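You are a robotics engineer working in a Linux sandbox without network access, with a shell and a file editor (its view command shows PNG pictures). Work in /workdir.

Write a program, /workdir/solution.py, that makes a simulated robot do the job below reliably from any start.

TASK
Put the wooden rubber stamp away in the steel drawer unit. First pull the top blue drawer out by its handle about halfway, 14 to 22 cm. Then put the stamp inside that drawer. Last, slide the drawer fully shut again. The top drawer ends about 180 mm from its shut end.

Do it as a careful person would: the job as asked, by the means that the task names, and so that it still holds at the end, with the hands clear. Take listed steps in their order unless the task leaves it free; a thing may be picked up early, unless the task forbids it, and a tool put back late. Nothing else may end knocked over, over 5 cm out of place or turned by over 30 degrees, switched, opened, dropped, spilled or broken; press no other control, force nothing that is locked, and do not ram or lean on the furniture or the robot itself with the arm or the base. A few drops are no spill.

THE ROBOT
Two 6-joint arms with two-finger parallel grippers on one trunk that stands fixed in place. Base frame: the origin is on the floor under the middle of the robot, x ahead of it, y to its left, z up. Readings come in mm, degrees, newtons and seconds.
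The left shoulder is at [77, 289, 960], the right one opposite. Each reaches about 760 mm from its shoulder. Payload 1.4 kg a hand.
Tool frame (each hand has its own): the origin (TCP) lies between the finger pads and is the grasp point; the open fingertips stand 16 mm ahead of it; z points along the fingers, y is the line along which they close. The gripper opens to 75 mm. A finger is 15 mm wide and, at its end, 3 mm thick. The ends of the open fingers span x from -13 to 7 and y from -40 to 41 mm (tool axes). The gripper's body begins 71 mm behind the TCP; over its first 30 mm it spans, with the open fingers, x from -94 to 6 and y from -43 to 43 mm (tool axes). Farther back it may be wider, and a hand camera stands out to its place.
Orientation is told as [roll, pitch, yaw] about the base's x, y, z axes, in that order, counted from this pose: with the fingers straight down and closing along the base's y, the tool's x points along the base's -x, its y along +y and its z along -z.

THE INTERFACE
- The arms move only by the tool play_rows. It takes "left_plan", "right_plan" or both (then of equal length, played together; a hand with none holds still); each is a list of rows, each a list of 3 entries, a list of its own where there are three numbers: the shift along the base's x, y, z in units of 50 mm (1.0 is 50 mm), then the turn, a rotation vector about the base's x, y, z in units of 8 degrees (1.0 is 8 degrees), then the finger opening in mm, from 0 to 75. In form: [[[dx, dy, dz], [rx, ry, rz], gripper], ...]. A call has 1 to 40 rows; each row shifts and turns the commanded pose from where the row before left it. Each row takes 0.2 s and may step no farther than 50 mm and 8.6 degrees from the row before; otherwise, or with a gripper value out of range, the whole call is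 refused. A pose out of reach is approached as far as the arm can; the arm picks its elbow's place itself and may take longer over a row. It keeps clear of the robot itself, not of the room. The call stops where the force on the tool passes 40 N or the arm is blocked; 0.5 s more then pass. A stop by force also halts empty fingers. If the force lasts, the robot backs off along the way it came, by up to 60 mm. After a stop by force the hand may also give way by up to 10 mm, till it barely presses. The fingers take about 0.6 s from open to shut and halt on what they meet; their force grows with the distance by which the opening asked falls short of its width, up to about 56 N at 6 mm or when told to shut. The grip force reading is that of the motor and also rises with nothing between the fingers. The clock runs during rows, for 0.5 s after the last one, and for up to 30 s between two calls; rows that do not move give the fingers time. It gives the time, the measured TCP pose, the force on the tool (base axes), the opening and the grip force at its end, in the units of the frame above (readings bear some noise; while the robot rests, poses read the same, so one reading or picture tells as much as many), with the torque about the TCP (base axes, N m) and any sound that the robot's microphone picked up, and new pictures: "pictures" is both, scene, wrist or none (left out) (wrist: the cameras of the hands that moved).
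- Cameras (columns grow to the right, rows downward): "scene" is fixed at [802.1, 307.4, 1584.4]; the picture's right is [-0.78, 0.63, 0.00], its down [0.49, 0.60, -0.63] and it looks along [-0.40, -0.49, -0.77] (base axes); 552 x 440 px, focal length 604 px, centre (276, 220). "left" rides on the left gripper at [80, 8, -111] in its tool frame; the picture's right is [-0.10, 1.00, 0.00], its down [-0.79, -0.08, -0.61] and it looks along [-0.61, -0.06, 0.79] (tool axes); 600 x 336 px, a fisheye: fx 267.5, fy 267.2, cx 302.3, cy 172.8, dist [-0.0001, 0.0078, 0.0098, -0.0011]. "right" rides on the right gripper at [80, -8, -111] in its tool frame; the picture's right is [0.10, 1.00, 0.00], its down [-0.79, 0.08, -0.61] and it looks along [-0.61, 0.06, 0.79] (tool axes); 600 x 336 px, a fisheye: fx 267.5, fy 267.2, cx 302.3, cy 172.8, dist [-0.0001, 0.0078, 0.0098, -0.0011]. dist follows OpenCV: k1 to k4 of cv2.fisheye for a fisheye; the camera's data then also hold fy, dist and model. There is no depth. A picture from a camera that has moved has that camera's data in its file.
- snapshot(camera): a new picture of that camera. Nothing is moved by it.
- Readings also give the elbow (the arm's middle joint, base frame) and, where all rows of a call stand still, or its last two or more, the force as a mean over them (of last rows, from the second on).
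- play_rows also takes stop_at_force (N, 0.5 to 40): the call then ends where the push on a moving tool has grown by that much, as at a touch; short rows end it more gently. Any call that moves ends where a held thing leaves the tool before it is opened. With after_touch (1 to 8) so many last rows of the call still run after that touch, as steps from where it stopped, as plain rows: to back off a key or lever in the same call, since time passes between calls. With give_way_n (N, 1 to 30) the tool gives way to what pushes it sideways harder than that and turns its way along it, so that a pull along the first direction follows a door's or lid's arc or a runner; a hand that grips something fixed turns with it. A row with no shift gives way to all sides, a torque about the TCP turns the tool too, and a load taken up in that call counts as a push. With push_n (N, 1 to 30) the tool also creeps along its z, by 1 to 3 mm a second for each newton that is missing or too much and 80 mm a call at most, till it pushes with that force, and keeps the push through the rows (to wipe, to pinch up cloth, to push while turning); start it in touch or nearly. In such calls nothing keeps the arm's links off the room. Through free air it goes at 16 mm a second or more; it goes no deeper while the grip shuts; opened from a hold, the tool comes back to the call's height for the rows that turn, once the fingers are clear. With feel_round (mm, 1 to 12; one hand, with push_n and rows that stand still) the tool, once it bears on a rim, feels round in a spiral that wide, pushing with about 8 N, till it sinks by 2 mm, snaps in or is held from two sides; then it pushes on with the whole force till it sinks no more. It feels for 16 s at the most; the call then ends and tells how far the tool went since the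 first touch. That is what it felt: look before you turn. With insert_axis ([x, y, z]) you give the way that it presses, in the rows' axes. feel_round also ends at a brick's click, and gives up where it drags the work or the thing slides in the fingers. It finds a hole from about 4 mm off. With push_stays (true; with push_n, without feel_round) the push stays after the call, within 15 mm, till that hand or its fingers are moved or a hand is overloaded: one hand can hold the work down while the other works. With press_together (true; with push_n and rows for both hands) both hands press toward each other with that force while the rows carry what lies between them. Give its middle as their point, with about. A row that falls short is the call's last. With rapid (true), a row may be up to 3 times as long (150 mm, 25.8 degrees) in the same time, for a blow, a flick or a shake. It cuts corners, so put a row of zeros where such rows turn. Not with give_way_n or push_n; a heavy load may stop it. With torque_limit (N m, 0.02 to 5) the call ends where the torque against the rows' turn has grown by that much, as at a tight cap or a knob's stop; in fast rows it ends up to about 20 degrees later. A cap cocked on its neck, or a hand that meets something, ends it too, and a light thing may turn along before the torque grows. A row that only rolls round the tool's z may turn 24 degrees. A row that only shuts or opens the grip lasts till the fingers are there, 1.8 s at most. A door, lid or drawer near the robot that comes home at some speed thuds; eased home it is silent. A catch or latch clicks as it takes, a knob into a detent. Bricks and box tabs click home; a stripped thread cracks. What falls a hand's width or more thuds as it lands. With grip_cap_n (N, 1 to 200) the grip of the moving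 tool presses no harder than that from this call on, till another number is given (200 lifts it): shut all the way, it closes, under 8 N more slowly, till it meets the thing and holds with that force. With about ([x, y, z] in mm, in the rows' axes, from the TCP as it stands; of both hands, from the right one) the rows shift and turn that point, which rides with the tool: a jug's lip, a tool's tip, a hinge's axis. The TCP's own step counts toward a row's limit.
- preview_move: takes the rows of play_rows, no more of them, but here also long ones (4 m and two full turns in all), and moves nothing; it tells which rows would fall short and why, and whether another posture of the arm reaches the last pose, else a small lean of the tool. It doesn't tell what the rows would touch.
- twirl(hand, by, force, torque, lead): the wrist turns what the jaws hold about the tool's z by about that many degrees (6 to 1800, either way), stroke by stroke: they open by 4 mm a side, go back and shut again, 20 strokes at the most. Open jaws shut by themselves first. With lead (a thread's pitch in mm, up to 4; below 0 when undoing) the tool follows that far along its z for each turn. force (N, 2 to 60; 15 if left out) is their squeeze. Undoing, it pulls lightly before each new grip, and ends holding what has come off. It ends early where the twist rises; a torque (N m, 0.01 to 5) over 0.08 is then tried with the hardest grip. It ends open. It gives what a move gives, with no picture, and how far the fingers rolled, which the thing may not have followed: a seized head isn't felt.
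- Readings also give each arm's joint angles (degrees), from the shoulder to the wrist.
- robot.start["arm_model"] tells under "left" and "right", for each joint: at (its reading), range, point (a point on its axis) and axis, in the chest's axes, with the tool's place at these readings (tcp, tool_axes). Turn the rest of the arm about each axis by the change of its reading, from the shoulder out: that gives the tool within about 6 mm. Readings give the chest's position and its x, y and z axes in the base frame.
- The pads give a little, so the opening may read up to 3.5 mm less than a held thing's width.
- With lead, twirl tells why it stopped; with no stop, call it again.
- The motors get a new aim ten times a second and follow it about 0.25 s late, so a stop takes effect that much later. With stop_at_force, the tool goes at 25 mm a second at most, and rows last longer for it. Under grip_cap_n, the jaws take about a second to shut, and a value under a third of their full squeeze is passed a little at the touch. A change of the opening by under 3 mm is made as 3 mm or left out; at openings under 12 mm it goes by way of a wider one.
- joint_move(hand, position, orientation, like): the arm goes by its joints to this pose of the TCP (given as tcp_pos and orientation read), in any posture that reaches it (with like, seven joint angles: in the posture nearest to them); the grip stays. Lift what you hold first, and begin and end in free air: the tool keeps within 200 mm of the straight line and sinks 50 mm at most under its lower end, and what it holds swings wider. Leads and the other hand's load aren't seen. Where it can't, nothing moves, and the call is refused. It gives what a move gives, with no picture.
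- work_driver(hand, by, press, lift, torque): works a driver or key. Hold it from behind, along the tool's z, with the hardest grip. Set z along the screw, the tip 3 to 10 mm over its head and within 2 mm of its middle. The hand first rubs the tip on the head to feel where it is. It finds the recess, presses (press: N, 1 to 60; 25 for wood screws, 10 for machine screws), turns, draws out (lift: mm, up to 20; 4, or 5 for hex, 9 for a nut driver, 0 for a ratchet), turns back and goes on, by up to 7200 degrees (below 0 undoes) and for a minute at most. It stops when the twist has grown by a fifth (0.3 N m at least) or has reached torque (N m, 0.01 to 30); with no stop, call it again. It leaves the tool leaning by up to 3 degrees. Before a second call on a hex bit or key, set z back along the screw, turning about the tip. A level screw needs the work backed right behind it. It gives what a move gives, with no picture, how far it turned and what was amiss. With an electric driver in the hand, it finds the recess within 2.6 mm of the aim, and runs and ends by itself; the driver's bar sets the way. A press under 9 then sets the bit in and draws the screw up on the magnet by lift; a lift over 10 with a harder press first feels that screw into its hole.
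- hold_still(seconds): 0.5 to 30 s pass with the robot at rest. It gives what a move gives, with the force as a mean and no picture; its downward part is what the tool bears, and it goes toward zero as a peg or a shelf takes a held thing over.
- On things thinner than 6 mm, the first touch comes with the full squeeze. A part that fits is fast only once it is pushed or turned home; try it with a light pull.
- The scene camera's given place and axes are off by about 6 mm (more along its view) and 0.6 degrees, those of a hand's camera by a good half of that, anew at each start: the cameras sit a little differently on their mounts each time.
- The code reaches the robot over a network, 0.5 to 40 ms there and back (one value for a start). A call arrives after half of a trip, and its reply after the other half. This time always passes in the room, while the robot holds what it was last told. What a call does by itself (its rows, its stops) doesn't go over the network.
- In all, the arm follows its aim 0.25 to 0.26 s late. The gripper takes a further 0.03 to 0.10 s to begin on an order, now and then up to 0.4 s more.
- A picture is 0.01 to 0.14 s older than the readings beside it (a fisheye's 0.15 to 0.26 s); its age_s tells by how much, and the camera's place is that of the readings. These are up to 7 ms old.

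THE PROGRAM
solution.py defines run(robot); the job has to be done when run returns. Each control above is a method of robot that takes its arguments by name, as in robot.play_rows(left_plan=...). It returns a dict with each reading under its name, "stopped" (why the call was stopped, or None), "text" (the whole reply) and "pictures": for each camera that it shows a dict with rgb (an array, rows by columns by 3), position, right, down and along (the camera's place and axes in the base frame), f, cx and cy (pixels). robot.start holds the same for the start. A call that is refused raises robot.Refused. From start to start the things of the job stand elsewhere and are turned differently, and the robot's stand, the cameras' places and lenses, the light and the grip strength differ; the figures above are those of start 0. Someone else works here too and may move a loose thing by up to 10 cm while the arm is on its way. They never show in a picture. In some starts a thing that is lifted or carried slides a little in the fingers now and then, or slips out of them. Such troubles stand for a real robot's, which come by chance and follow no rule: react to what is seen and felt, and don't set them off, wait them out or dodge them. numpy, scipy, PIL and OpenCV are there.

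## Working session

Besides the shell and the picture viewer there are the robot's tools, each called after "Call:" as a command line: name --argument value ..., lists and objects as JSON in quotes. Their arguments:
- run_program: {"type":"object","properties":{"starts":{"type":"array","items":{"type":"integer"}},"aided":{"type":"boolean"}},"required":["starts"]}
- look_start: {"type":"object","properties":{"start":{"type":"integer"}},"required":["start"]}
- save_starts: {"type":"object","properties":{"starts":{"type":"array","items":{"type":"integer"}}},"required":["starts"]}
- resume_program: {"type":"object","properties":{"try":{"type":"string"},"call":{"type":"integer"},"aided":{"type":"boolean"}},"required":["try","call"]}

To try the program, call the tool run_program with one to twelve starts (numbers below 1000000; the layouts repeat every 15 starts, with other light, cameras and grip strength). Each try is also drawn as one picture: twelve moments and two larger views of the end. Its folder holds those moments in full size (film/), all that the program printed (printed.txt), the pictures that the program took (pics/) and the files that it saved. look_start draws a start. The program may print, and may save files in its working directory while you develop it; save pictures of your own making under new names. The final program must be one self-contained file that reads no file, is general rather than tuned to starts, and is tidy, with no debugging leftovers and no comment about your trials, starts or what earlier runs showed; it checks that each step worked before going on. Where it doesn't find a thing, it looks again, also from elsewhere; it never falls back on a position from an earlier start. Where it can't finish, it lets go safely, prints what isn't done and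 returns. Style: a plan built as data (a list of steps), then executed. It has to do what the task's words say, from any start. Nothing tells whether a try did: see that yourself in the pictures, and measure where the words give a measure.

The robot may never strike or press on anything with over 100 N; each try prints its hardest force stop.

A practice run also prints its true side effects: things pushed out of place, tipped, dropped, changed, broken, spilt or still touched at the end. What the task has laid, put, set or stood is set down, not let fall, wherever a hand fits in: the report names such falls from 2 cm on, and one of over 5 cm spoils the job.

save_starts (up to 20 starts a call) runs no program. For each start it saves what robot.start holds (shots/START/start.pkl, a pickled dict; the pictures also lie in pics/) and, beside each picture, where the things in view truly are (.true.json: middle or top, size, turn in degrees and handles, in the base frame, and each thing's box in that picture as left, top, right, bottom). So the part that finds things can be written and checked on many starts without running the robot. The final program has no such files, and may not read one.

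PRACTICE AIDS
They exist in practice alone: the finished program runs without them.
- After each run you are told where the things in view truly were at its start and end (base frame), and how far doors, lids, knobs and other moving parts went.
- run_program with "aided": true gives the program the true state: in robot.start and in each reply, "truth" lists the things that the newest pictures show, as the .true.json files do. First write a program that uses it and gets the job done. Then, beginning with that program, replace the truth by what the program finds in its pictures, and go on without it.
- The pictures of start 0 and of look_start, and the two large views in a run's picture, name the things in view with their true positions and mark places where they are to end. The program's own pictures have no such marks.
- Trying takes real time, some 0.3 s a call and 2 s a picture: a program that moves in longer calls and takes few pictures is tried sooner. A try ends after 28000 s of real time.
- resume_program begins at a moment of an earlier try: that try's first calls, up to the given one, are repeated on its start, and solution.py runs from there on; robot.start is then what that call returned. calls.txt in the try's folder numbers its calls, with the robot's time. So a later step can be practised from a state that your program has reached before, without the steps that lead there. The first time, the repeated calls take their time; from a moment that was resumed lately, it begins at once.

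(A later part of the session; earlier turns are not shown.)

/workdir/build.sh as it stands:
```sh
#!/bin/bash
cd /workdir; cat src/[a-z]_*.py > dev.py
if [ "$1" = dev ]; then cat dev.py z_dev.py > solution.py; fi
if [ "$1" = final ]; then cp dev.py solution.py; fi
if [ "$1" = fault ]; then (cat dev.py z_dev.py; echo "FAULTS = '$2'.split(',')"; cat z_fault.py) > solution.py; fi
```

Call:
run_program --starts '[742502,900002,910007,920012]'

```text
start 742502: the program ran to its end; ended at 162 s after 90 calls; force stops 0; side effects: none; picture: runs/035_start742502/film.png
truly, at the start (base frame, mm): top drawer middle [556.0, 104.0, 593.0], slid to 0.0 (shut 0.0, open 360.0); rubber stamp middle [622.0, 197.0, 784.0], turned -60.0 degrees; kitchen scale tare button middle [416.0, 480.0, 769.0], slid to -0.0 (shut 0.0, open 2.0); spray bottle trigger middle [623.0, 418.0, 970.0], turned to -0.0 degrees (shut 0.0, open 20.0)
truly, at the end (base frame, mm): top drawer middle [556.0, 104.0, 593.0], slid to -0.0 (shut 0.0, open 360.0); kitchen scale middle [438.0, 580.0, 759.0], turned -45.0 degrees; ink pad middle [322.0, 710.0, 758.0], turned -45.0 degrees; spray bottle middle [649.0, 444.0, 880.0], turned 45.0 degrees
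truly, parts that move: top drawer slides from 0 (shut) to 360 (open) mm: 0 at the start, 0 to 181.4 on the way, -0 at the end; kitchen scale tare button slides from 0 (shut) to 2 (open) mm: -0 at the start, -0 to -0 on the way, -0 at the end; spray bottle trigger turns from 0 (shut) to 20 (open) degrees: -0 at the start, -0 to -0 on the way, -0 at the end; belt stop button slides from 0 (shut) to 4 (open) mm: -0 at the start, -0 to -0 on the way, -0 at the end; belt start button slides from 0 (shut) to 4 (open) mm: -0 at the start, -0 to -0 on the way, -0 at the end; belt speed dial turns from 0 (shut) to 180 (open) degrees: 0 at the start, 0 to 0 on the way, 0 at the end; middle drawer slides from 0 (shut) to 360 (open) mm: 0 at the start, 0 to 0 on the way, 0 at the end
The stamp is in the top drawer, and the drawer is shut.

start 900002: the program ran to its end; ended at 158 s after 87 calls; force stops 0; side effects: none; picture: runs/035_start900002/film.png
truly, at the start (base frame, mm): top drawer middle [556.0, 104.0, 593.0], slid to 0.0 (shut 0.0, open 360.0); rubber stamp middle [622.0, 197.0, 784.0], turned -60.0 degrees; kitchen scale tare button middle [416.0, 480.0, 769.0], slid to -0.0 (shut 0.0, open 2.0); spray bottle trigger middle [623.0, 418.0, 970.0], turned to -0.0 degrees (shut 0.0, open 20.0)
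truly, at the end (base frame, mm): top drawer middle [556.0, 104.0, 593.0], slid to -0.0 (shut 0.0, open 360.0); kitchen scale middle [438.0, 580.0, 759.0], turned -45.0 degrees; ink pad middle [322.0, 710.0, 758.0], turned -45.0 degrees; spray bottle middle [649.0, 444.0, 880.0], turned 45.0 degrees
truly, parts that move: top drawer slides from 0 (shut) to 360 (open) mm: 0 at the start, 0 to 181.3 on the way, -0 at the end; kitchen scale tare button slides from 0 (shut) to 2 (open) mm: -0 at the start, -0 to -0 on the way, -0 at the end; spray bottle trigger turns from 0 (shut) to 20 (open) degrees: -0 at the start, -0 to -0 on the way, -0 at the end; belt stop button slides from 0 (shut) to 4 (open) mm: -0 at the start, -0 to -0 on the way, -0 at the end; belt start button slides from 0 (shut) to 4 (open) mm: -0 at the start, -0 to -0 on the way, -0 at the end; belt speed dial turns from 0 (shut) to 180 (open) degrees: 0 at the start, 0 to 0 on the way, 0 at the end; middle drawer slides from 0 (shut) to 360 (open) mm: 0 at the start, 0 to 0 on the way, 0 at the end
The stamp is in the top drawer, and the drawer is shut.

start 910007: the program ran to its end; ended at 158 s after 83 calls; force stops 0; side effects: none; picture: runs/035_start910007/film.png
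truly, at the start (base frame, mm): top drawer middle [556.0, 104.0, 593.0], slid to 0.0 (shut 0.0, open 360.0); rubber stamp middle [622.0, 197.0, 784.0], turned -60.0 degrees; kitchen scale tare button middle [416.0, 480.0, 769.0], slid to -0.0 (shut 0.0, open 2.0); spray bottle trigger middle [623.0, 418.0, 970.0], turned to -0.0 degrees (shut 0.0, open 20.0); spray bottle middle [649.0, 444.0, 880.0], turned 45.0 degrees; kitchen scale middle [438.0, 580.0, 759.0], turned -45.0 degrees; red reject tray middle [765.0, 313.0, 780.0], turned -45.0 degrees
truly, at the end (base frame, mm): top drawer middle [556.0, 104.0, 593.0], slid to -0.0 (shut 0.0, open 360.0); kitchen scale tare button middle [416.0, 480.0, 769.0], slid to -0.0 (shut 0.0, open 2.0); kitchen scale middle [438.0, 580.0, 759.0], turned -45.0 degrees; spray bottle trigger middle [623.0, 418.0, 970.0], turned to -0.0 degrees (shut 0.0, open 20.0); ink pad middle [322.0, 710.0, 758.0], turned -45.0 degrees; spray bottle middle [649.0, 444.0, 880.0], turned 45.0 degrees; belt stop button middle [568.0, 723.0, 813.0], slid to -0.0 (shut 0.0, open 4.0); belt start button middle [528.0, 763.0, 813.0], slid to -0.0 (shut 0.0, open 4.0); belt speed dial middle [621.0, 686.0, 819.0], turned to 0.0 degrees (shut 0.0, open 180.0)
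truly, parts that move: top drawer slides from 0 (shut) to 360 (open) mm: 0 at the start, 0 to 181.4 on the way, -0 at the end; kitchen scale tare button slides from 0 (shut) to 2 (open) mm: -0 at the start, -0 to -0 on the way, -0 at the end; spray bottle trigger turns from 0 (shut) to 20 (open) degrees: -0 at the start, -0 to -0 on the way, -0 at the end; belt stop button slides from 0 (shut) to 4 (open) mm: -0 at the start, -0 to -0 on the way, -0 at the end; belt start button slides from 0 (shut) to 4 (open) mm: -0 at the start, -0 to -0 on the way, -0 at the end; belt speed dial turns from 0 (shut) to 180 (open) degrees: 0 at the start, 0 to 0 on the way, 0 at the end; middle drawer slides from 0 (shut) to 360 (open) mm: 0 at the start, 0 to 0 on the way, 0 at the end
The stamp is in the top drawer, and the drawer is shut.

start 920012: the program ran to its end; ended at 173 s after 95 calls; force stops 0; side effects: none; picture: runs/035_start920012/film.png
truly, at the start (base frame, mm): top drawer middle [556.0, 104.0, 593.0], slid to 0.0 (shut 0.0, open 360.0); rubber stamp middle [622.0, 197.0, 784.0], turned -60.0 degrees; kitchen scale tare button middle [416.0, 480.0, 769.0], slid to -0.0 (shut 0.0, open 2.0); spray bottle trigger middle [623.0, 418.0, 970.0], turned to -0.0 degrees (shut 0.0, open 20.0)
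truly, at the end (base frame, mm): top drawer middle [556.0, 104.0, 593.0], slid to -0.0 (shut 0.0, open 360.0); kitchen scale middle [438.0, 580.0, 759.0], turned -45.0 degrees; spray bottle trigger middle [623.0, 418.0, 970.0], turned to -0.0 degrees (shut 0.0, open 20.0); ink pad middle [322.0, 710.0, 758.0], turned -45.0 degrees; spray bottle middle [649.0, 444.0, 880.0], turned 45.0 degrees; belt stop button middle [568.0, 723.0, 813.0], slid to -0.0 (shut 0.0, open 4.0); belt start button middle [528.0, 763.0, 813.0], slid to -0.0 (shut 0.0, open 4.0); belt speed dial middle [621.0, 686.0, 819.0], turned to 0.0 degrees (shut 0.0, open 180.0)
truly, parts that move: top drawer slides from 0 (shut) to 360 (open) mm: 0 at the start, 0 to 181.6 on the way, -0 at the end; kitchen scale tare button slides from 0 (shut) to 2 (open) mm: -0 at the start, -0 to -0 on the way, -0 at the end; spray bottle trigger turns from 0 (shut) to 20 (open) degrees: -0 at the start, -0 to -0 on the way, -0 at the end; belt stop button slides from 0 (shut) to 4 (open) mm: -0 at the start, -0 to -0 on the way, -0 at the end; belt start button slides from 0 (shut) to 4 (open) mm: -0 at the start, -0 to -0 on the way, -0 at the end; belt speed dial turns from 0 (shut) to 180 (open) degrees: 0 at the start, 0 to 0 on the way, 0 at the end; middle drawer slides from 0 (shut) to 360 (open) mm: 0 at the start, 0 to 0 on the way, 0 at the end
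The stamp is in the top drawer, and the drawer is shut.
```

```bash
cd /workdir && grep -E "STAMP|PRINT|thud|leant" runs/035*/trace.txt | cut -c1-190; ./build.sh fault topple,topple,moved,slip_lift
```

```text
runs/035_start742502/trace.txt:  STAMP scene (array([-295. ,  -20.6,  783.7]), 'standing', False, 0.81, 1.0) true None 0.8s
runs/035_start742502/trace.txt:  STAMP scene (array([-294.7,  -20.5,  783.7]), 'standing', False, 0.8, 1.0) true None 0.3s
runs/035_start742502/trace.txt:  STAMP left (array([-285.8,  -20.4,  781.1]), 'standing', False, 0.84, 1.0) true None 0.2s
runs/035_start742502/trace.txt:  STAMP left (array([-286.1,  -18.8,  781.1]), 'standing', False, 0.82, 1.0) true None 0.3s
runs/035_start742502/trace.txt:  STAMP left None true None 0.0s
runs/035_start742502/trace.txt:  STAMP scene (array([-474.5,  165.2,  776.5]), 'on its end', False, 0.65, 1.0) true None 0.2s
runs/035_start742502/trace.txt:  STAMP left (array([ 47. , 132.3, 582.5]), 'standing', True, 0.89, 1.0) true None 0.2s
runs/035_start742502/trace.txt:PRINT The stamp is in the top drawer, and the drawer is shut.
runs/035_start900002/trace.txt:  STAMP scene (array([-297.9,  -20.5,  783.7]), 'standing', False, 0.82, 1.0) true None 0.5s
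runs/035_start900002/trace.txt:  STAMP scene (array([-298.3,  -20.5,  783.8]), 'standing', False, 0.83, 1.0) true None 0.3s
runs/035_start900002/trace.txt:  STAMP left (array([-288.6,  -12. ,  780.7]), 'standing', False, 0.87, 1.0) true None 0.2s
runs/035_start900002/trace.txt:  STAMP left (array([-288.3,  -11.1,  781. ]), 'standing', False, 0.87, 1.0) true None 0.3s
runs/035_start900002/trace.txt:  STAMP left None true None 0.0s
runs/035_start900002/trace.txt:  STAMP scene None true None 0.0s
runs/035_start900002/trace.txt:  STAMP left (array([ 47.5, 137.2, 582.8]), 'standing', True, 0.9, 1.0) true None 0.2s
runs/035_start900002/trace.txt:PRINT The stamp is in the top drawer, and the drawer is shut.
runs/035_start910007/trace.txt:  STAMP scene (array([-295. ,  -20.3,  783.7]), 'standing', False, 0.87, 1.0) true None 0.5s
runs/035_start910007/trace.txt:  STAMP scene (array([-295.4,  -20.7,  783.3]), 'standing', False, 0.87, 1.0) true None 0.3s
runs/035_start910007/trace.txt:  STAMP left (array([-289. ,  -18.2,  782.4]), 'standing', False, 0.89, 1.0) true None 0.3s
runs/035_start910007/trace.txt:  STAMP left (array([-286.8,  -19.2,  782.6]), 'standing', False, 0.87, 1.0) true None 0.3s
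runs/035_start910007/trace.txt:  STAMP left None true None 0.0s
runs/035_start910007/trace.txt:  STAMP scene (array([ 27.1, 123. , 584. ]), 'standing', True, 0.89, 1.0) true None 0.2s
runs/035_start910007/trace.txt:PRINT The stamp is in the top drawer, and the drawer is shut.
runs/035_start920012/trace.txt:  STAMP scene (array([-295. ,  -20.2,  784. ]), 'standing', False, 0.85, 1.0) true None 0.4s
runs/035_start920012/trace.txt:  STAMP scene (array([-296. ,  -20.3,  784. ]), 'standing', False, 0.85, 1.0) true None 0.2s
runs/035_start920012/trace.txt:  STAMP left (array([-290.4,  -15.1,  780.4]), 'standing', False, 0.86, 1.0) true None 0.2s
runs/035_start920012/trace.txt:  STAMP left (array([-291. ,  -14.1,  779.6]), 'standing', False, 0.85, 1.0) true None 0.2s
runs/035_start920012/trace.txt:  STAMP left None true None 0.0s
runs/035_start920012/trace.txt:  STAMP scene (array([ 41.1, 145.2, 561.2]), 'on its side', True, 0.59, 1.0) true None 0.2s
runs/035_start920012/trace.txt:  STAMP left (array([ 48.2, 140.7, 582.7]), 'standing', True, 0.9, 1.0) true None 0.3s
runs/035_start920012/trace.txt:89 l t154.1 at [  6.    2.8 616.1] lag [25.5  1.7 -6.8] 3.1d F [ 4.5 -0.7 -1.5] w 0.0 op None  ['heard: thud']
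runs/035_start920012/trace.txt:PRINT The stamp is in the top drawer, and the drawer is shut.
```

Call:
run_program --starts '[2,17,5,22,39,11,46,10]' --aided true

```text
start 2: the program ran to its end; ended at 189 s after 109 calls; force stops 0; side effects: none; picture: runs/036_start2/film.png
truly, at the start (base frame, mm): top drawer middle [556.0, 104.0, 593.0], slid to 0.0 (shut 0.0, open 360.0); rubber stamp middle [621.0, 198.0, 784.0], turned -60.0 degrees; spray bottle trigger middle [623.0, 418.0, 970.0], turned to -0.0 degrees (shut 0.0, open 20.0); kitchen scale tare button middle [416.0, 480.0, 769.0], slid to -0.0 (shut 0.0, open 2.0); spray bottle middle [649.0, 444.0, 880.0], turned 45.0 degrees
truly, at the end (base frame, mm): top drawer middle [556.0, 104.0, 593.0], slid to -0.0 (shut 0.0, open 360.0); kitchen scale middle [438.0, 580.0, 759.0], turned -45.0 degrees; spray bottle trigger middle [623.0, 418.0, 970.0], turned to -0.0 degrees (shut 0.0, open 20.0); ink pad middle [321.0, 711.0, 758.0], turned -45.0 degrees; spray bottle middle [649.0, 444.0, 880.0], turned 45.0 degrees; belt stop button middle [568.0, 724.0, 813.0], slid to -0.0 (shut 0.0, open 4.0); belt start button middle [528.0, 763.0, 813.0], slid to -0.0 (shut 0.0, open 4.0)
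truly, parts that move: top drawer slides from 0 (shut) to 360 (open) mm: 0 at the start, 0 to 183.2 on the way, -0 at the end; spray bottle trigger turns from 0 (shut) to 20 (open) degrees: -0 at the start, -0 to -0 on the way, -0 at the end; kitchen scale tare button slides from 0 (shut) to 2 (open) mm: -0 at the start, -0 to -0 on the way, -0 at the end; belt stop button slides from 0 (shut) to 4 (open) mm: -0 at the start, -0 to -0 on the way, -0 at the end; belt start button slides from 0 (shut) to 4 (open) mm: -0 at the start, -0 to -0 on the way, -0 at the end; belt speed dial turns from 0 (shut) to 180 (open) degrees: 0 at the start, 0 to 0 on the way, 0 at the end; middle drawer slides from 0 (shut) to 360 (open) mm: 0 at the start, 0 to 0 on the way, 0 at the end
fault: topple
put the stamp in the drawer: the stamp slipped from the fingers
The stamp is in the top drawer, and the drawer is shut.

start 17: the program ran to its end; ended at 188 s after 111 calls; force stops 0; side effects: none; picture: runs/036_start17/film.png
truly, at the start (base frame, mm): top drawer middle [556.0, 104.0, 593.0], slid to 0.0 (shut 0.0, open 360.0); rubber stamp middle [621.0, 198.0, 784.0], turned -60.0 degrees; kitchen scale tare button middle [416.0, 480.0, 769.0], slid to -0.0 (shut 0.0, open 2.0); spray bottle trigger middle [623.0, 418.0, 970.0], turned to -0.0 degrees (shut 0.0, open 20.0); spray bottle middle [649.0, 444.0, 880.0], turned 45.0 degrees; kitchen scale middle [438.0, 580.0, 759.0], turned -45.0 degrees; red reject tray middle [765.0, 313.0, 780.0], turned -45.0 degrees
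truly, at the end (base frame, mm): top drawer middle [556.0, 104.0, 593.0], slid to -0.0 (shut 0.0, open 360.0); spray bottle trigger middle [623.0, 418.0, 970.0], turned to -0.0 degrees (shut 0.0, open 20.0); kitchen scale middle [438.0, 580.0, 759.0], turned -45.0 degrees; ink pad middle [321.0, 711.0, 758.0], turned -45.0 degrees; spray bottle middle [649.0, 444.0, 880.0], turned 45.0 degrees
truly, parts that move: top drawer slides from 0 (shut) to 360 (open) mm: 0 at the start, 0 to 183.1 on the way, -0 at the end; kitchen scale tare button slides from 0 (shut) to 2 (open) mm: -0 at the start, -0 to -0 on the way, -0 at the end; spray bottle trigger turns from 0 (shut) to 20 (open) degrees: -0 at the start, -0 to -0 on the way, -0 at the end; belt stop button slides from 0 (shut) to 4 (open) mm: -0 at the start, -0 to -0 on the way, -0 at the end; belt start button slides from 0 (shut) to 4 (open) mm: -0 at the start, -0 to -0 on the way, -0 at the end; belt speed dial turns from 0 (shut) to 180 (open) degrees: 0 at the start, 0 to 0 on the way, 0 at the end; middle drawer slides from 0 (shut) to 360 (open) mm: 0 at the start, 0 to 0 on the way, 0 at the end
fault: topple
put the stamp in the drawer: the stamp slipped from the fingers
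The stamp is in the top drawer, and the drawer is shut.

start 5: the program ran to its end; ended at 177 s after 106 calls; force stops 0; side effects: none; picture: runs/036_start5/film.png
truly, at the start (base frame, mm): top drawer middle [528.0, -61.0, 593.0], slid to 0.0 (shut 0.0, open 360.0); rubber stamp middle [501.0, -57.0, 784.0], turned 165.0 degrees; red reject tray middle [684.0, -217.0, 780.0], turned -135.0 degrees
truly, at the end (base frame, mm): top drawer middle [528.0, -61.0, 593.0], slid to -0.0 (shut 0.0, open 360.0)
truly, parts that move: top drawer slides from 0 (shut) to 360 (open) mm: 0 at the start, 0 to 181.1 on the way, -0 at the end; middle drawer slides from 0 (shut) to 360 (open) mm: 0 at the start, 0 to 0 on the way, 0 at the end; spray bottle trigger turns from 0 (shut) to 20 (open) degrees: -0 at the start, -0 to -0 on the way, -0 at the end; kitchen scale tare button slides from 0 (shut) to 2 (open) mm: -0 at the start, -0 to -0 on the way, -0 at the end
fault: topple
put the stamp in the drawer: the stamp slipped from the fingers
The stamp is in the top drawer, and the drawer is shut.

start 22: the program ran to its end; ended at 187 s after 107 calls; force stops 0; side effects: none; picture: runs/036_start22/film.png
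truly, at the start (base frame, mm): top drawer middle [563.0, -167.0, 593.0], slid to 0.0 (shut 0.0, open 360.0); rubber stamp middle [485.0, -170.0, 784.0], turned 28.0 degrees
truly, at the end (base frame, mm): top drawer middle [563.0, -167.0, 593.0], slid to -0.0 (shut 0.0, open 360.0); rubber stamp middle [449.0, -219.0, 584.0], turned 51.0 degrees
truly, parts that move: top drawer slides from 0 (shut) to 360 (open) mm: 0 at the start, 0 to 180.8 on the way, -0 at the end; middle drawer slides from 0 (shut) to 360 (open) mm: 0 at the start, 0 to 0 on the way, 0 at the end; spray bottle trigger turns from 0 (shut) to 20 (open) degrees: -0 at the start, -0 to -0 on the way, -0 at the end
fault: topple
put the stamp in the drawer: the stamp slipped from the fingers
The stamp is in the top drawer, and the drawer is shut.

start 39: the program ran to its end; ended at 154 s after 94 calls; force stops 0; side effects: none; picture: runs/036_start39/film.png
truly, at the start (base frame, mm): top drawer middle [563.0, -97.0, 593.0], slid to 0.0 (shut 0.0, open 360.0); rubber stamp middle [585.0, -229.0, 784.0], turned 77.0 degrees; red reject tray middle [654.0, -364.0, 780.0], turned -135.0 degrees; spray bottle trigger middle [759.0, -221.0, 970.0], turned to -0.0 degrees (shut 0.0, open 20.0); spray bottle middle [785.0, -247.0, 880.0], turned -45.0 degrees
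truly, at the end (base frame, mm): top drawer middle [435.0, 31.0, 593.0], slid to 181.2 (shut 0.0, open 360.0); rubber stamp middle [607.0, -238.0, 784.0], turned 73.0 degrees; top drawer top [487.0, -20.0, 545.0], turned -135.0 degrees; red reject tray middle [654.0, -364.0, 780.0], turned -135.0 degrees
truly, parts that move: top drawer slides from 0 (shut) to 360 (open) mm: 0 at the start, 0 to 181.2 on the way, 181.2 at the end; spray bottle trigger turns from 0 (shut) to 20 (open) degrees: -0 at the start, -0 to -0 on the way, -0 at the end; middle drawer slides from 0 (shut) to 360 (open) mm: 0 at the start, 0 to 0 on the way, 0 at the end; kitchen scale tare button slides from 0 (shut) to 2 (open) mm: -0 at the start, -0 to -0 on the way, -0 at the end
fault: topple
put the stamp in the drawer: the stamp slipped from the fingers
put the stamp in the drawer: neither hand can take the stamp to the drawer
put the stamp in the drawer: neither hand can take the stamp to the drawer
put the stamp in the drawer: neither hand can take the stamp to the drawer
put the stamp in the drawer: neither hand can take the stamp to the drawer
Not done: put the stamp in the drawer; slide the drawer shut.

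start 11: the program ran to its end; ended at 143 s after 80 calls; force stops 0; side effects: none; picture: runs/036_start11/film.png
truly, at the start (base frame, mm): top drawer middle [280.0, -467.0, 593.0], slid to 0.0 (shut 0.0, open 360.0); rubber stamp middle [282.0, -448.0, 784.0], turned -4.0 degrees; spray bottle trigger middle [455.0, -612.0, 970.0], turned to -0.0 degrees (shut 0.0, open 20.0); red reject tray middle [280.0, -638.0, 780.0], turned -180.0 degrees; spray bottle middle [455.0, -648.0, 880.0], turned -90.0 degrees
truly, at the end (base frame, mm): top drawer middle [280.0, -467.0, 593.0], slid to -0.0 (shut 0.0, open 360.0); rubber stamp middle [336.0, -426.0, 596.0], turned 72.0 degrees; spray bottle trigger middle [455.0, -612.0, 970.0], turned to -0.0 degrees (shut 0.0, open 20.0); spray bottle middle [455.0, -648.0, 880.0], turned -90.0 degrees; red reject tray middle [280.0, -638.0, 780.0], turned -180.0 degrees
truly, parts that move: top drawer slides from 0 (shut) to 360 (open) mm: 0 at the start, 0 to 184.8 on the way, -0 at the end; spray bottle trigger turns from 0 (shut) to 20 (open) degrees: -0 at the start, -0 to -0 on the way, -0 at the end; middle drawer slides from 0 (shut) to 360 (open) mm: 0 at the start, 0 to 0 on the way, 0 at the end; kitchen scale tare button slides from 0 (shut) to 2 (open) mm: -0 at the start, -0 to -0 on the way, -0 at the end
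fault: moved
The stamp is in the top drawer, and the drawer is shut.

start 46: the program ran to its end; ended at 218 s after 136 calls; force stops 0; side effects: none; picture: runs/036_start46/film.png
truly, at the start (base frame, mm): top drawer middle [617.0, 30.0, 593.0], slid to 0.0 (shut 0.0, open 360.0); rubber stamp middle [584.0, -84.0, 784.0], turned 114.0 degrees; spray bottle trigger middle [737.0, 205.0, 970.0], turned to -0.0 degrees (shut 0.0, open 20.0)
truly, at the end (base frame, mm): top drawer middle [617.0, 30.0, 593.0], slid to -0.0 (shut 0.0, open 360.0)
truly, parts that move: top drawer slides from 0 (shut) to 360 (open) mm: 0 at the start, 0 to 177.8 on the way, -0 at the end; spray bottle trigger turns from 0 (shut) to 20 (open) degrees: -0 at the start, -0 to -0 on the way, -0 at the end; middle drawer slides from 0 (shut) to 360 (open) mm: 0 at the start, 0 to 0 on the way, 0 at the end
fault: slip_lift
put the stamp in the drawer: the stamp slipped from the fingers
The stamp is in the top drawer, and the drawer is shut.

start 10: the program ran to its end; ended at 170 s after 88 calls; force stops 0; side effects: none; picture: runs/036_start10/film.png
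truly, at the start (base frame, mm): top drawer middle [528.0, -132.0, 593.0], slid to 0.0 (shut 0.0, open 360.0); rubber stamp middle [381.0, -121.0, 784.0], turned -124.0 degrees; red reject tray middle [658.0, -361.0, 780.0], turned -135.0 degrees; spray bottle trigger middle [762.0, -218.0, 970.0], turned to -0.0 degrees (shut 0.0, open 20.0)
truly, at the end (base frame, mm): top drawer middle [528.0, -132.0, 593.0], slid to -0.0 (shut 0.0, open 360.0); rubber stamp middle [402.0, -183.0, 584.0], turned -92.0 degrees; red reject tray middle [658.0, -361.0, 780.0], turned -135.0 degrees
truly, parts that move: top drawer slides from 0 (shut) to 360 (open) mm: 0 at the start, 0 to 181.8 on the way, -0 at the end; spray bottle trigger turns from 0 (shut) to 20 (open) degrees: -0 at the start, -0 to -0 on the way, -0 at the end; middle drawer slides from 0 (shut) to 360 (open) mm: 0 at the start, 0 to 0 on the way, 0 at the end
fault: moved
The stamp is in the top drawer, and the drawer is shut.
```

```bash
cd /workdir && cut -c1-230 runs/036_start39/trace.txt | sed -n 28,150p
```

```text
  route 1.9s
21 l t42.0 at [ 63.8  99.6 843.3] lag [-0.8  1.1  3.3] 0.3d F [ 5.2  0.1 -0.3] w 33.9 op 181.2  
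22 l t42.7 at [ 63.6  99.7 843.4] lag [-0.9  1.2  3.4] 0.5d F [ 3.8 -1.1 -0.3] w 33.9 op 181.2  
  LOOK 23 True n91 s0.73 m0.62 op 178.3 true 181.2 shift [-2.3  1.7 -3.6] twist [-0.4  1.2 -1.6] 0.9s
  STAMP scene (array([-293.6,   79.2,  784.2]), 'standing', False, 0.88, 1.0) true [-288.5   77.8  784. ] 0.3s
  plan_pick ['right', ('z', [-0.17, -0.14, -0.98], 'x', [0.98, -0.0, -0.17])] 0.2s
  route 0.0s
25 l t48.4 at [ 377.7 -203.6 1014.5] lag [-4.8 -2.  -0.8] 0.3d F [-3.2 -5.2  1.2] w 33.9 op 181.2  
  route 0.0s
26 r t51.7 at [-279.7   89.6  879.4] lag [-1.2  0.6  4.4] 0.4d F [ 6.   8.9 -2.2] w 66.1 op 181.2  
27 r t52.4 at [-279.7   89.5  879.5] lag [-1.1  0.6  4.5] 0.4d F [ 4.7  6.7 -1.3] w 66.1 op 181.2  
  LOOK 28 True n33 s0.66 m0.00 op 178.3 true 181.2 shift [-7.9  0.7  4.9] twist [ 3.6  1.6 -3. ] 0.7s
  STAMP right (array([-302.1,   76.5,  785.9]), 'standing', False, 0.94, 1.0) true [-288.5   77.8  784. ] 0.3s
29 r t55.1 at [-294.7   79.4  843.7] lag [-0.6 -2.9  9.8] 1.2d F [1.5 1.9 2.6] w 66.1 op 181.2  
30 r t55.8 at [-291.7   81.4  833.9] lag [ 0.6 -1.5  5. ] 0.7d F [-1.6 -2.9  1.7] w 66.1 op 181.2  
31 r t57.0 at [-292.1   81.8  835.8] lag [  5.    2.5 -14. ] 1.7d F [ 3.7  3.5 -2.6] w 66.1 op 181.2  
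32 r t57.7 at [-293.3   80.9  837.4] lag [  3.9   1.6 -12.4] 1.5d F [ 0.3  0.  -2.7] w 66.1 op 181.2  
  LOOK 33 True n23 s0.61 m0.00 op 178.3 true 181.2 shift [-7.8 -0.1  3.1] twist [ 3.7  1.1 -3. ] 0.6s
  STAMP right (array([-302.1,   75.5,  785.8]), 'standing', False, 0.95, 1.0) true [-288.5   77.8  784. ] 0.3s
34 r t60.3 at [-295.6   77.4  797.1] lag [ 2.  -1.3  6.2] 0.6d F [ 0.4 -0.1  0.7] w 66.1 op 181.2  
35 r t61.6 at [-299.4   74.9  802. ] lag [  4.9   2.9 -11.9] 1.6d F [ 1.4  1.  -2.4] w 66.1 op 181.2  
36 r t62.3 at [-299.4   74.7  802.2] lag [  4.9   2.8 -11.7] 1.6d F [-1.4 -2.6 -1.9] w 66.1 op 181.2  
  LOOK 37 True n22 s0.69 m0.00 op 178.3 true 181.2 shift [-7.8 -1.   1.6] twist [ 3.6  0.7 -2.9] 0.4s
  FOLLOW [-299.5   73.9  785.3] ov 0.96 in tool [-0.8  2.2 -7.8] tilt 1.4 true [-288.5   77.8  784. ] 0.0s
38 r t63.5 at [-297.6   71.8  806.4] lag [ 0.3  2.7 -6.5] 0.8d F [ -9.4 -10.1  -1.4] w 66.1 op 181.2  
39 r t64.4 at [-297.2   72.9  804.4] lag [-1.4  0.   6.4] 0.6d F [ 8.9 11.9  0.9] w 66.1 op 181.2  
40 r t65.5 at [-297.6   72.   805. ] lag [-1.9 -0.8  7. ] 0.6d F [4.9 6.7 0.4] w 28.7 op 181.2  
41 r t67.0 at [-297.9   72.7  832.1] lag [-0.   2.3 -7.6] 0.9d F [ -9.8 -11.   -0.9] w 28.7 op 181.2  
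  FAULT topple
42 r t68.9 at [-297.2   73.9  838.4] lag [ 0.7  3.6 -9.3] 1.8d F [-3.4 -4.7 -2. ] w 28.7 op 181.2  
44 r t72.9 at [-298.1   69.3  845.1] lag [-0.2 -1.   5.4] 1.0d F [ 7.4  8.2 -1.1] w 0.0 op 181.2  
45 r t73.6 at [-298.2   69.4  845.3] lag [-0.3 -0.9  5.6] 1.0d F [ 5.8  6.2 -0.9] w 0.0 op 181.2  
  LOOK 46 True n24 s0.55 m0.00 op 178.3 true 181.2 shift [-10.3  -1.    3.9] twist [ 3.7  1.  -2.8] 0.7s
PRINT put the stamp in the drawer: the stamp slipped from the fingers
47 r t75.0 at [-301.2   68.6  848.4] lag [-0.4 -0.9  0.8] 0.1d F [-0.3 -1.6  0. ] w 0.0 op 181.2  
48 r t75.7 at [-301.6   68.4  862.2] lag [-0.4 -0.1  2.2] 0.3d F [ 8.6  8.1 -1.8] w 0.0 op 181.2  
49 r t76.4 at [-301.5   68.2  862.4] lag [-0.4 -0.4  2.4] 0.3d F [ 5.1  4.4 -0.5] w 0.0 op 181.2  
  LOOK 50 True n28 s0.59 m0.00 op 178.3 true 181.2 shift [-10.9  -1.9   3.5] twist [ 3.8  1.2 -2.8] 0.5s
  STAMP right (array([-327. ,   66.3,  785.2]), 'standing', False, 0.94, 0.58) true [-310.4   68.6  784. ] 0.3s
  plan_view ['right', (array([ 46.4,   0. , 840. ]), 'z', [0.0, 0.0, -1.0], 'x', [1.0, -0.0, 0.0])] 0.0s
  route 1.9s
51 r t82.7 at [ 43.2   2.7 838.6] lag [-3.2  2.7 -1.4] 0.5d F [ 0.2 10.5 -1.3] w 0.0 op 181.2  
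52 r t83.4 at [ 43.7   2.5 838.9] lag [-2.7  2.5 -1.1] 0.4d F [-0.9  3.7 -1. ] w 0.0 op 181.2  
  LOOK 53 True n90 s0.81 m0.91 op 180.9 true 181.2 shift [-9.5  1.2 -1.2] twist [ 2.5  1.3 -0.2] 0.8s
  STAMP scene None true [-310.4   68.6  784. ] 0.0s
  plan_view ['right', (array([-281.6,   82.8,  880. ]), 'z', [-0.24, -0.09, -0.97], 'x', [0.91, 0.33, -0.26])] 0.0s
  plan_view ['right', (array([-281.6,   82.8,  880. ]), 'z', [-0.24, -0.09, -0.97], 'x', [0.91, 0.33, -0.26])] 0.0s
  route 1.7s
55 r t89.5 at [-280.8   81.5  882.9] lag [ 0.8 -1.3  2.9] 0.5d F [-0.9 -4.   0.2] w 0.0 op 181.2  
56 r t90.2 at [-280.8   81.5  882.7] lag [ 0.8 -1.3  2.7] 0.4d F [0.8 1.1 0.5] w 0.0 op 181.2  
  LOOK 57 True n45 s0.78 m0.00 op 180.9 true 181.2 shift [-14.7  -3.2   3.5] twist [ 3.6  1.  -2. ] 0.7s
  STAMP right (array([-331.8,   65.9,  784.3]), 'standing', False, 0.95, 0.61) true [-310.4   68.6  784. ] 0.2s
PRINT put the stamp in the drawer: neither hand can take the stamp to the drawer
58 r t91.9 at [-286.    76.5  887.7] lag [ 0.1 -0.6  0.3] 0.1d F [-3.9 -6.   1.7] w 0.0 op 181.2  
59 r t92.6 at [-286.1   76.7  887.5] lag [-0.1 -0.5  0.1] 0.1d F [-2.4 -3.5  1.1] w 0.0 op 181.2  
  LOOK 60 True n45 s0.78 m0.00 op 180.9 true 181.2 shift [-15.3  -3.9   3.5] twist [ 3.8  0.9 -1.9] 0.4s
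  STAMP right (array([-331.4,   65.2,  785.2]), 'standing', False, 0.94, 0.61) true [-310.4   68.6  784. ] 0.2s
  plan_view ['right', (array([ 47.7,   0. , 840. ]), 'z', [0.0, 0.0, -1.0], 'x', [1.0, -0.0, 0.0])] 0.0s
  route 1.7s
61 r t98.5 at [ 45.    0.5 837.8] lag [-2.7  0.5 -2.2] 0.4d F [-0.1 -0.3 -0.1] w 0.0 op 181.2  
62 r t99.2 at [ 45.7   0.5 838. ] lag [-2.   0.5 -2. ] 0.3d F [ 0.  -3.8  0.2] w 0.0 op 181.2  
  LOOK 63 True n106 s0.81 m0.88 op 180.8 true 181.2 shift [-10.6   0.8  -0.7] twist [2.7 1.1 0.1] 0.8s
  STAMP scene None true [-310.4   68.6  784. ] 0.0s
  plan_view ['right', (array([-286.1,   81.7,  880. ]), 'z', [-0.24, -0.09, -0.97], 'x', [0.91, 0.33, -0.26])] 0.0s
  plan_view ['right', (array([-286.1,   81.7,  880. ]), 'z', [-0.24, -0.09, -0.97], 'x', [0.91, 0.33, -0.26])] 0.0s
  route 1.7s
65 r t105.3 at [-284.8   81.5  884.7] lag [ 1.3 -0.2  4.7] 0.8d F [ 4.3  6.9 -1.4] w 0.0 op 181.2  
66 r t106.0 at [-284.8   81.6  884.8] lag [ 1.2 -0.2  4.8] 0.8d F [ 5.2  6.2 -1.3] w 0.0 op 181.2  
  LOOK 67 True n43 s0.76 m0.00 op 180.8 true 181.2 shift [-15.8  -3.9   3.7] twist [ 3.7  1.  -1.8] 0.8s
  STAMP right (array([-332.9,   64.9,  784.3]), 'standing', False, 0.94, 0.67) true [-310.4   68.6  784. ] 0.2s
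PRINT put the stamp in the drawer: neither hand can take the stamp to the drawer
68 r t107.8 at [-289.3   77.5  885.8] lag [ 0.7  0.6 -3.4] 0.5d F [-4.1 -5.8  0.6] w 0.0 op 181.2  
69 r t108.5 at [-289.3   77.7  885.7] lag [ 0.7  0.7 -3.5] 0.5d F [-3.  -5.  -0.2] w 0.0 op 181.2  
  LOOK 70 True n44 s0.77 m0.00 op 180.8 true 181.2 shift [-16.   -4.4   3.7] twist [ 3.9  0.7 -1.7] 0.4s
  STAMP right (array([-332.7,   64.7,  784.6]), 'standing', False, 0.94, 0.58) true [-310.4   68.6  784. ] 0.2s
  plan_view ['right', (array([ 65. ,  98.5, 840. ]), 'z', [0.0, 0.0, -1.0], 'x', [0.17, 0.98, 0.0])] 0.0s
  route 1.6s
71 r t114.1 at [ 62.3  98.2 836.2] lag [-2.7 -0.3 -3.8] 1.0d F [ 0.1 -6.7 -1.4] w 0.0 op 181.2  
72 r t114.8 at [ 62.3  98.4 836.1] lag [-2.7 -0.1 -3.9] 1.0d F [-0.5 -5.6 -1. ] w 0.0 op 181.2  
  LOOK 73 True n111 s0.85 m0.72 op 177.9 true 181.2 shift [-12.9  -1.5  -2.9] twist [2.  1.6 0.3] 0.8s
  STAMP scene None true [-310.4   68.6  784. ] 0.0s
  plan_view ['right', (array([-295.8,   95.7,  880. ]), 'z', [-0.2, -0.17, -0.97], 'x', [0.74, 0.62, -0.26])] 0.0s
  plan_view ['right', (array([-295.8,   95.7,  880. ]), 'z', [-0.2, -0.17, -0.97], 'x', [0.74, 0.62, -0.26])] 0.0s
  route 1.9s
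75 r t121.3 at [-293.4   95.   884.2] lag [ 2.4 -0.8  4.2] 0.6d F [ 9.2  9.7 -3.2] w 0.0 op 181.2  
76 r t122.0 at [-293.4   95.   884.4] lag [ 2.3 -0.7  4.4] 0.6d F [ 5.4  6.5 -1.7] w 0.0 op 181.2  
  LOOK 77 True n47 s0.78 m0.00 op 177.9 true 181.2 shift [-18.4  -3.3   4.8] twist [ 3.7  0.9 -1.9] 0.7s
  STAMP right (array([-335.6,   64.7,  784.3]), 'standing', False, 0.93, 0.63) true [-310.4   68.6  784. ] 0.2s
PRINT put the stamp in the drawer: neither hand can take the stamp to the drawer
78 r t123.8 at [-298.2   92.5  892.5] lag [ 0.8 -0.8  0.4] 0.1d F [-1.3 -2.3  0.9] w 0.0 op 181.2  
79 r t124.5 at [-298.3   92.7  892.4] lag [ 0.7 -0.6  0.3] 0.1d F [-0.8 -0.7  0.6] w 0.0 op 181.2  
  LOOK 80 True n46 s0.77 m0.00 op 177.9 true 181.2 shift [-18.7  -3.2   5.5] twist [ 3.9  0.7 -2.1] 0.4s
  STAMP right (array([-334.8,   64.2,  784. ]), 'standing', False, 0.93, 0.65) true [-310.4   68.6  784. ] 0.4s
  plan_view ['right', (array([ 63.6,  98.5, 840. ]), 'z', [0.0, 0.0, -1.0], 'x', [0.17, 0.98, 0.0])] 0.0s
  route 1.8s
81 r t130.6 at [ 59.9 100.7 835.9] lag [-3.6  2.2 -4.1] 0.7d F [-0.3 -3.7 -2.2] w 0.0 op 181.2  
82 r t131.3 at [ 60.4 100.9 835.8] lag [-3.1  2.5 -4.2] 0.8d F [-0.1 -4.5 -0.5] w 0.0 op 181.2  
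  LOOK 83 True n116 s0.87 m0.73 op 177.6 true 181.2 shift [-12.9  -1.   -3.3] twist [1.8 1.6 0.4] 1.2s
  STAMP scene None true [-310.4   68.6  784. ] 0.0s
  plan_view ['right', (array([-297.8,   95.2,  880. ]), 'z', [-0.2, -0.17, -0.97], 'x', [0.74, 0.62, -0.26])] 0.0s
  plan_view ['right', (array([-297.8,   95.2,  880. ]), 'z', [-0.2, -0.17, -0.97], 'x', [0.74, 0.62, -0.26])] 0.0s
  route 1.6s
85 r t138.0 at [-296.9   94.2  884.5] lag [ 0.9 -1.   4.5] 0.8d F [ 4.5  5.5 -2.1] w 0.0 op 181.2  
86 r t138.7 at [-297.3   94.5  883.9] lag [ 0.5 -0.7  3.9] 0.8d F [ 5.4  5.4 -1.7] w 0.0 op 181.2  
  LOOK 87 True n47 s0.78 m0.00 op 177.6 true 181.2 shift [-18.9  -2.8   6. ] twist [ 3.8  0.7 -1.8] 0.8s
  STAMP right (array([-335.8,   64.5,  783.7]), 'standing', False, 0.93, 0.71) true [-310.4   68.6  784. ] 0.2s
PRINT put the stamp in the drawer: neither hand can take the stamp to the drawer
88 r t140.7 at [-302.9   92.1  891.8] lag [ 0.4 -0.6 -1.4] 0.2d F [ 6.2  7.7 -1.4] w 0.0 op 181.2  
89 r t141.4 at [-303.2   92.4  891.9] lag [ 0.1 -0.4 -1.3] 0.2d F [ 2.   2.3 -1.6] w 0.0 op 181.2  
  LOOK 90 True n47 s0.79 m0.00 op 177.6 true 181.2 shift [-19.   -2.8   6.1] twist [ 3.9  0.7 -1.9] 0.4s
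  STAMP right (array([-335. ,   65.1,  784.6]), 'standing', False, 0.93, 0.68) true [-310.4   68.6  784. ] 0.2s
  plan_view ['right', (array([ 63.4,  98.5, 840. ]), 'z', [0.0, 0.0, -1.0], 'x', [0.17, 0.98, 0.0])] 0.0s
  route 1.7s
91 r t147.4 at [ 61.1  99.5 836.2] lag [-2.3  1.  -3.8] 0.9d F [-0.9  1.3 -0.8] w 0.0 op 181.2  
92 r t148.1 at [ 61.5  99.5 836.3] lag [-1.9  1.  -3.7] 0.8d F [ 0.3 -4.2 -0.3] w 0.0 op 181.2  
  LOOK 93 True n112 s0.85 m0.68 op 178.6 true 181.2 shift [-12.9  -0.8  -2. ] twist [1.8 1.5 0.4] 0.8s
  route 0.0s
94 r t153.5 at [-263.   419.6 1016.5] lag [-4.  -2.5 -0.4] 0.2d F [-2.9 -1.9  2.6] w 0.0 op 181.2  
PRINT Not done: put the stamp in the drawer; slide the drawer shut.
```

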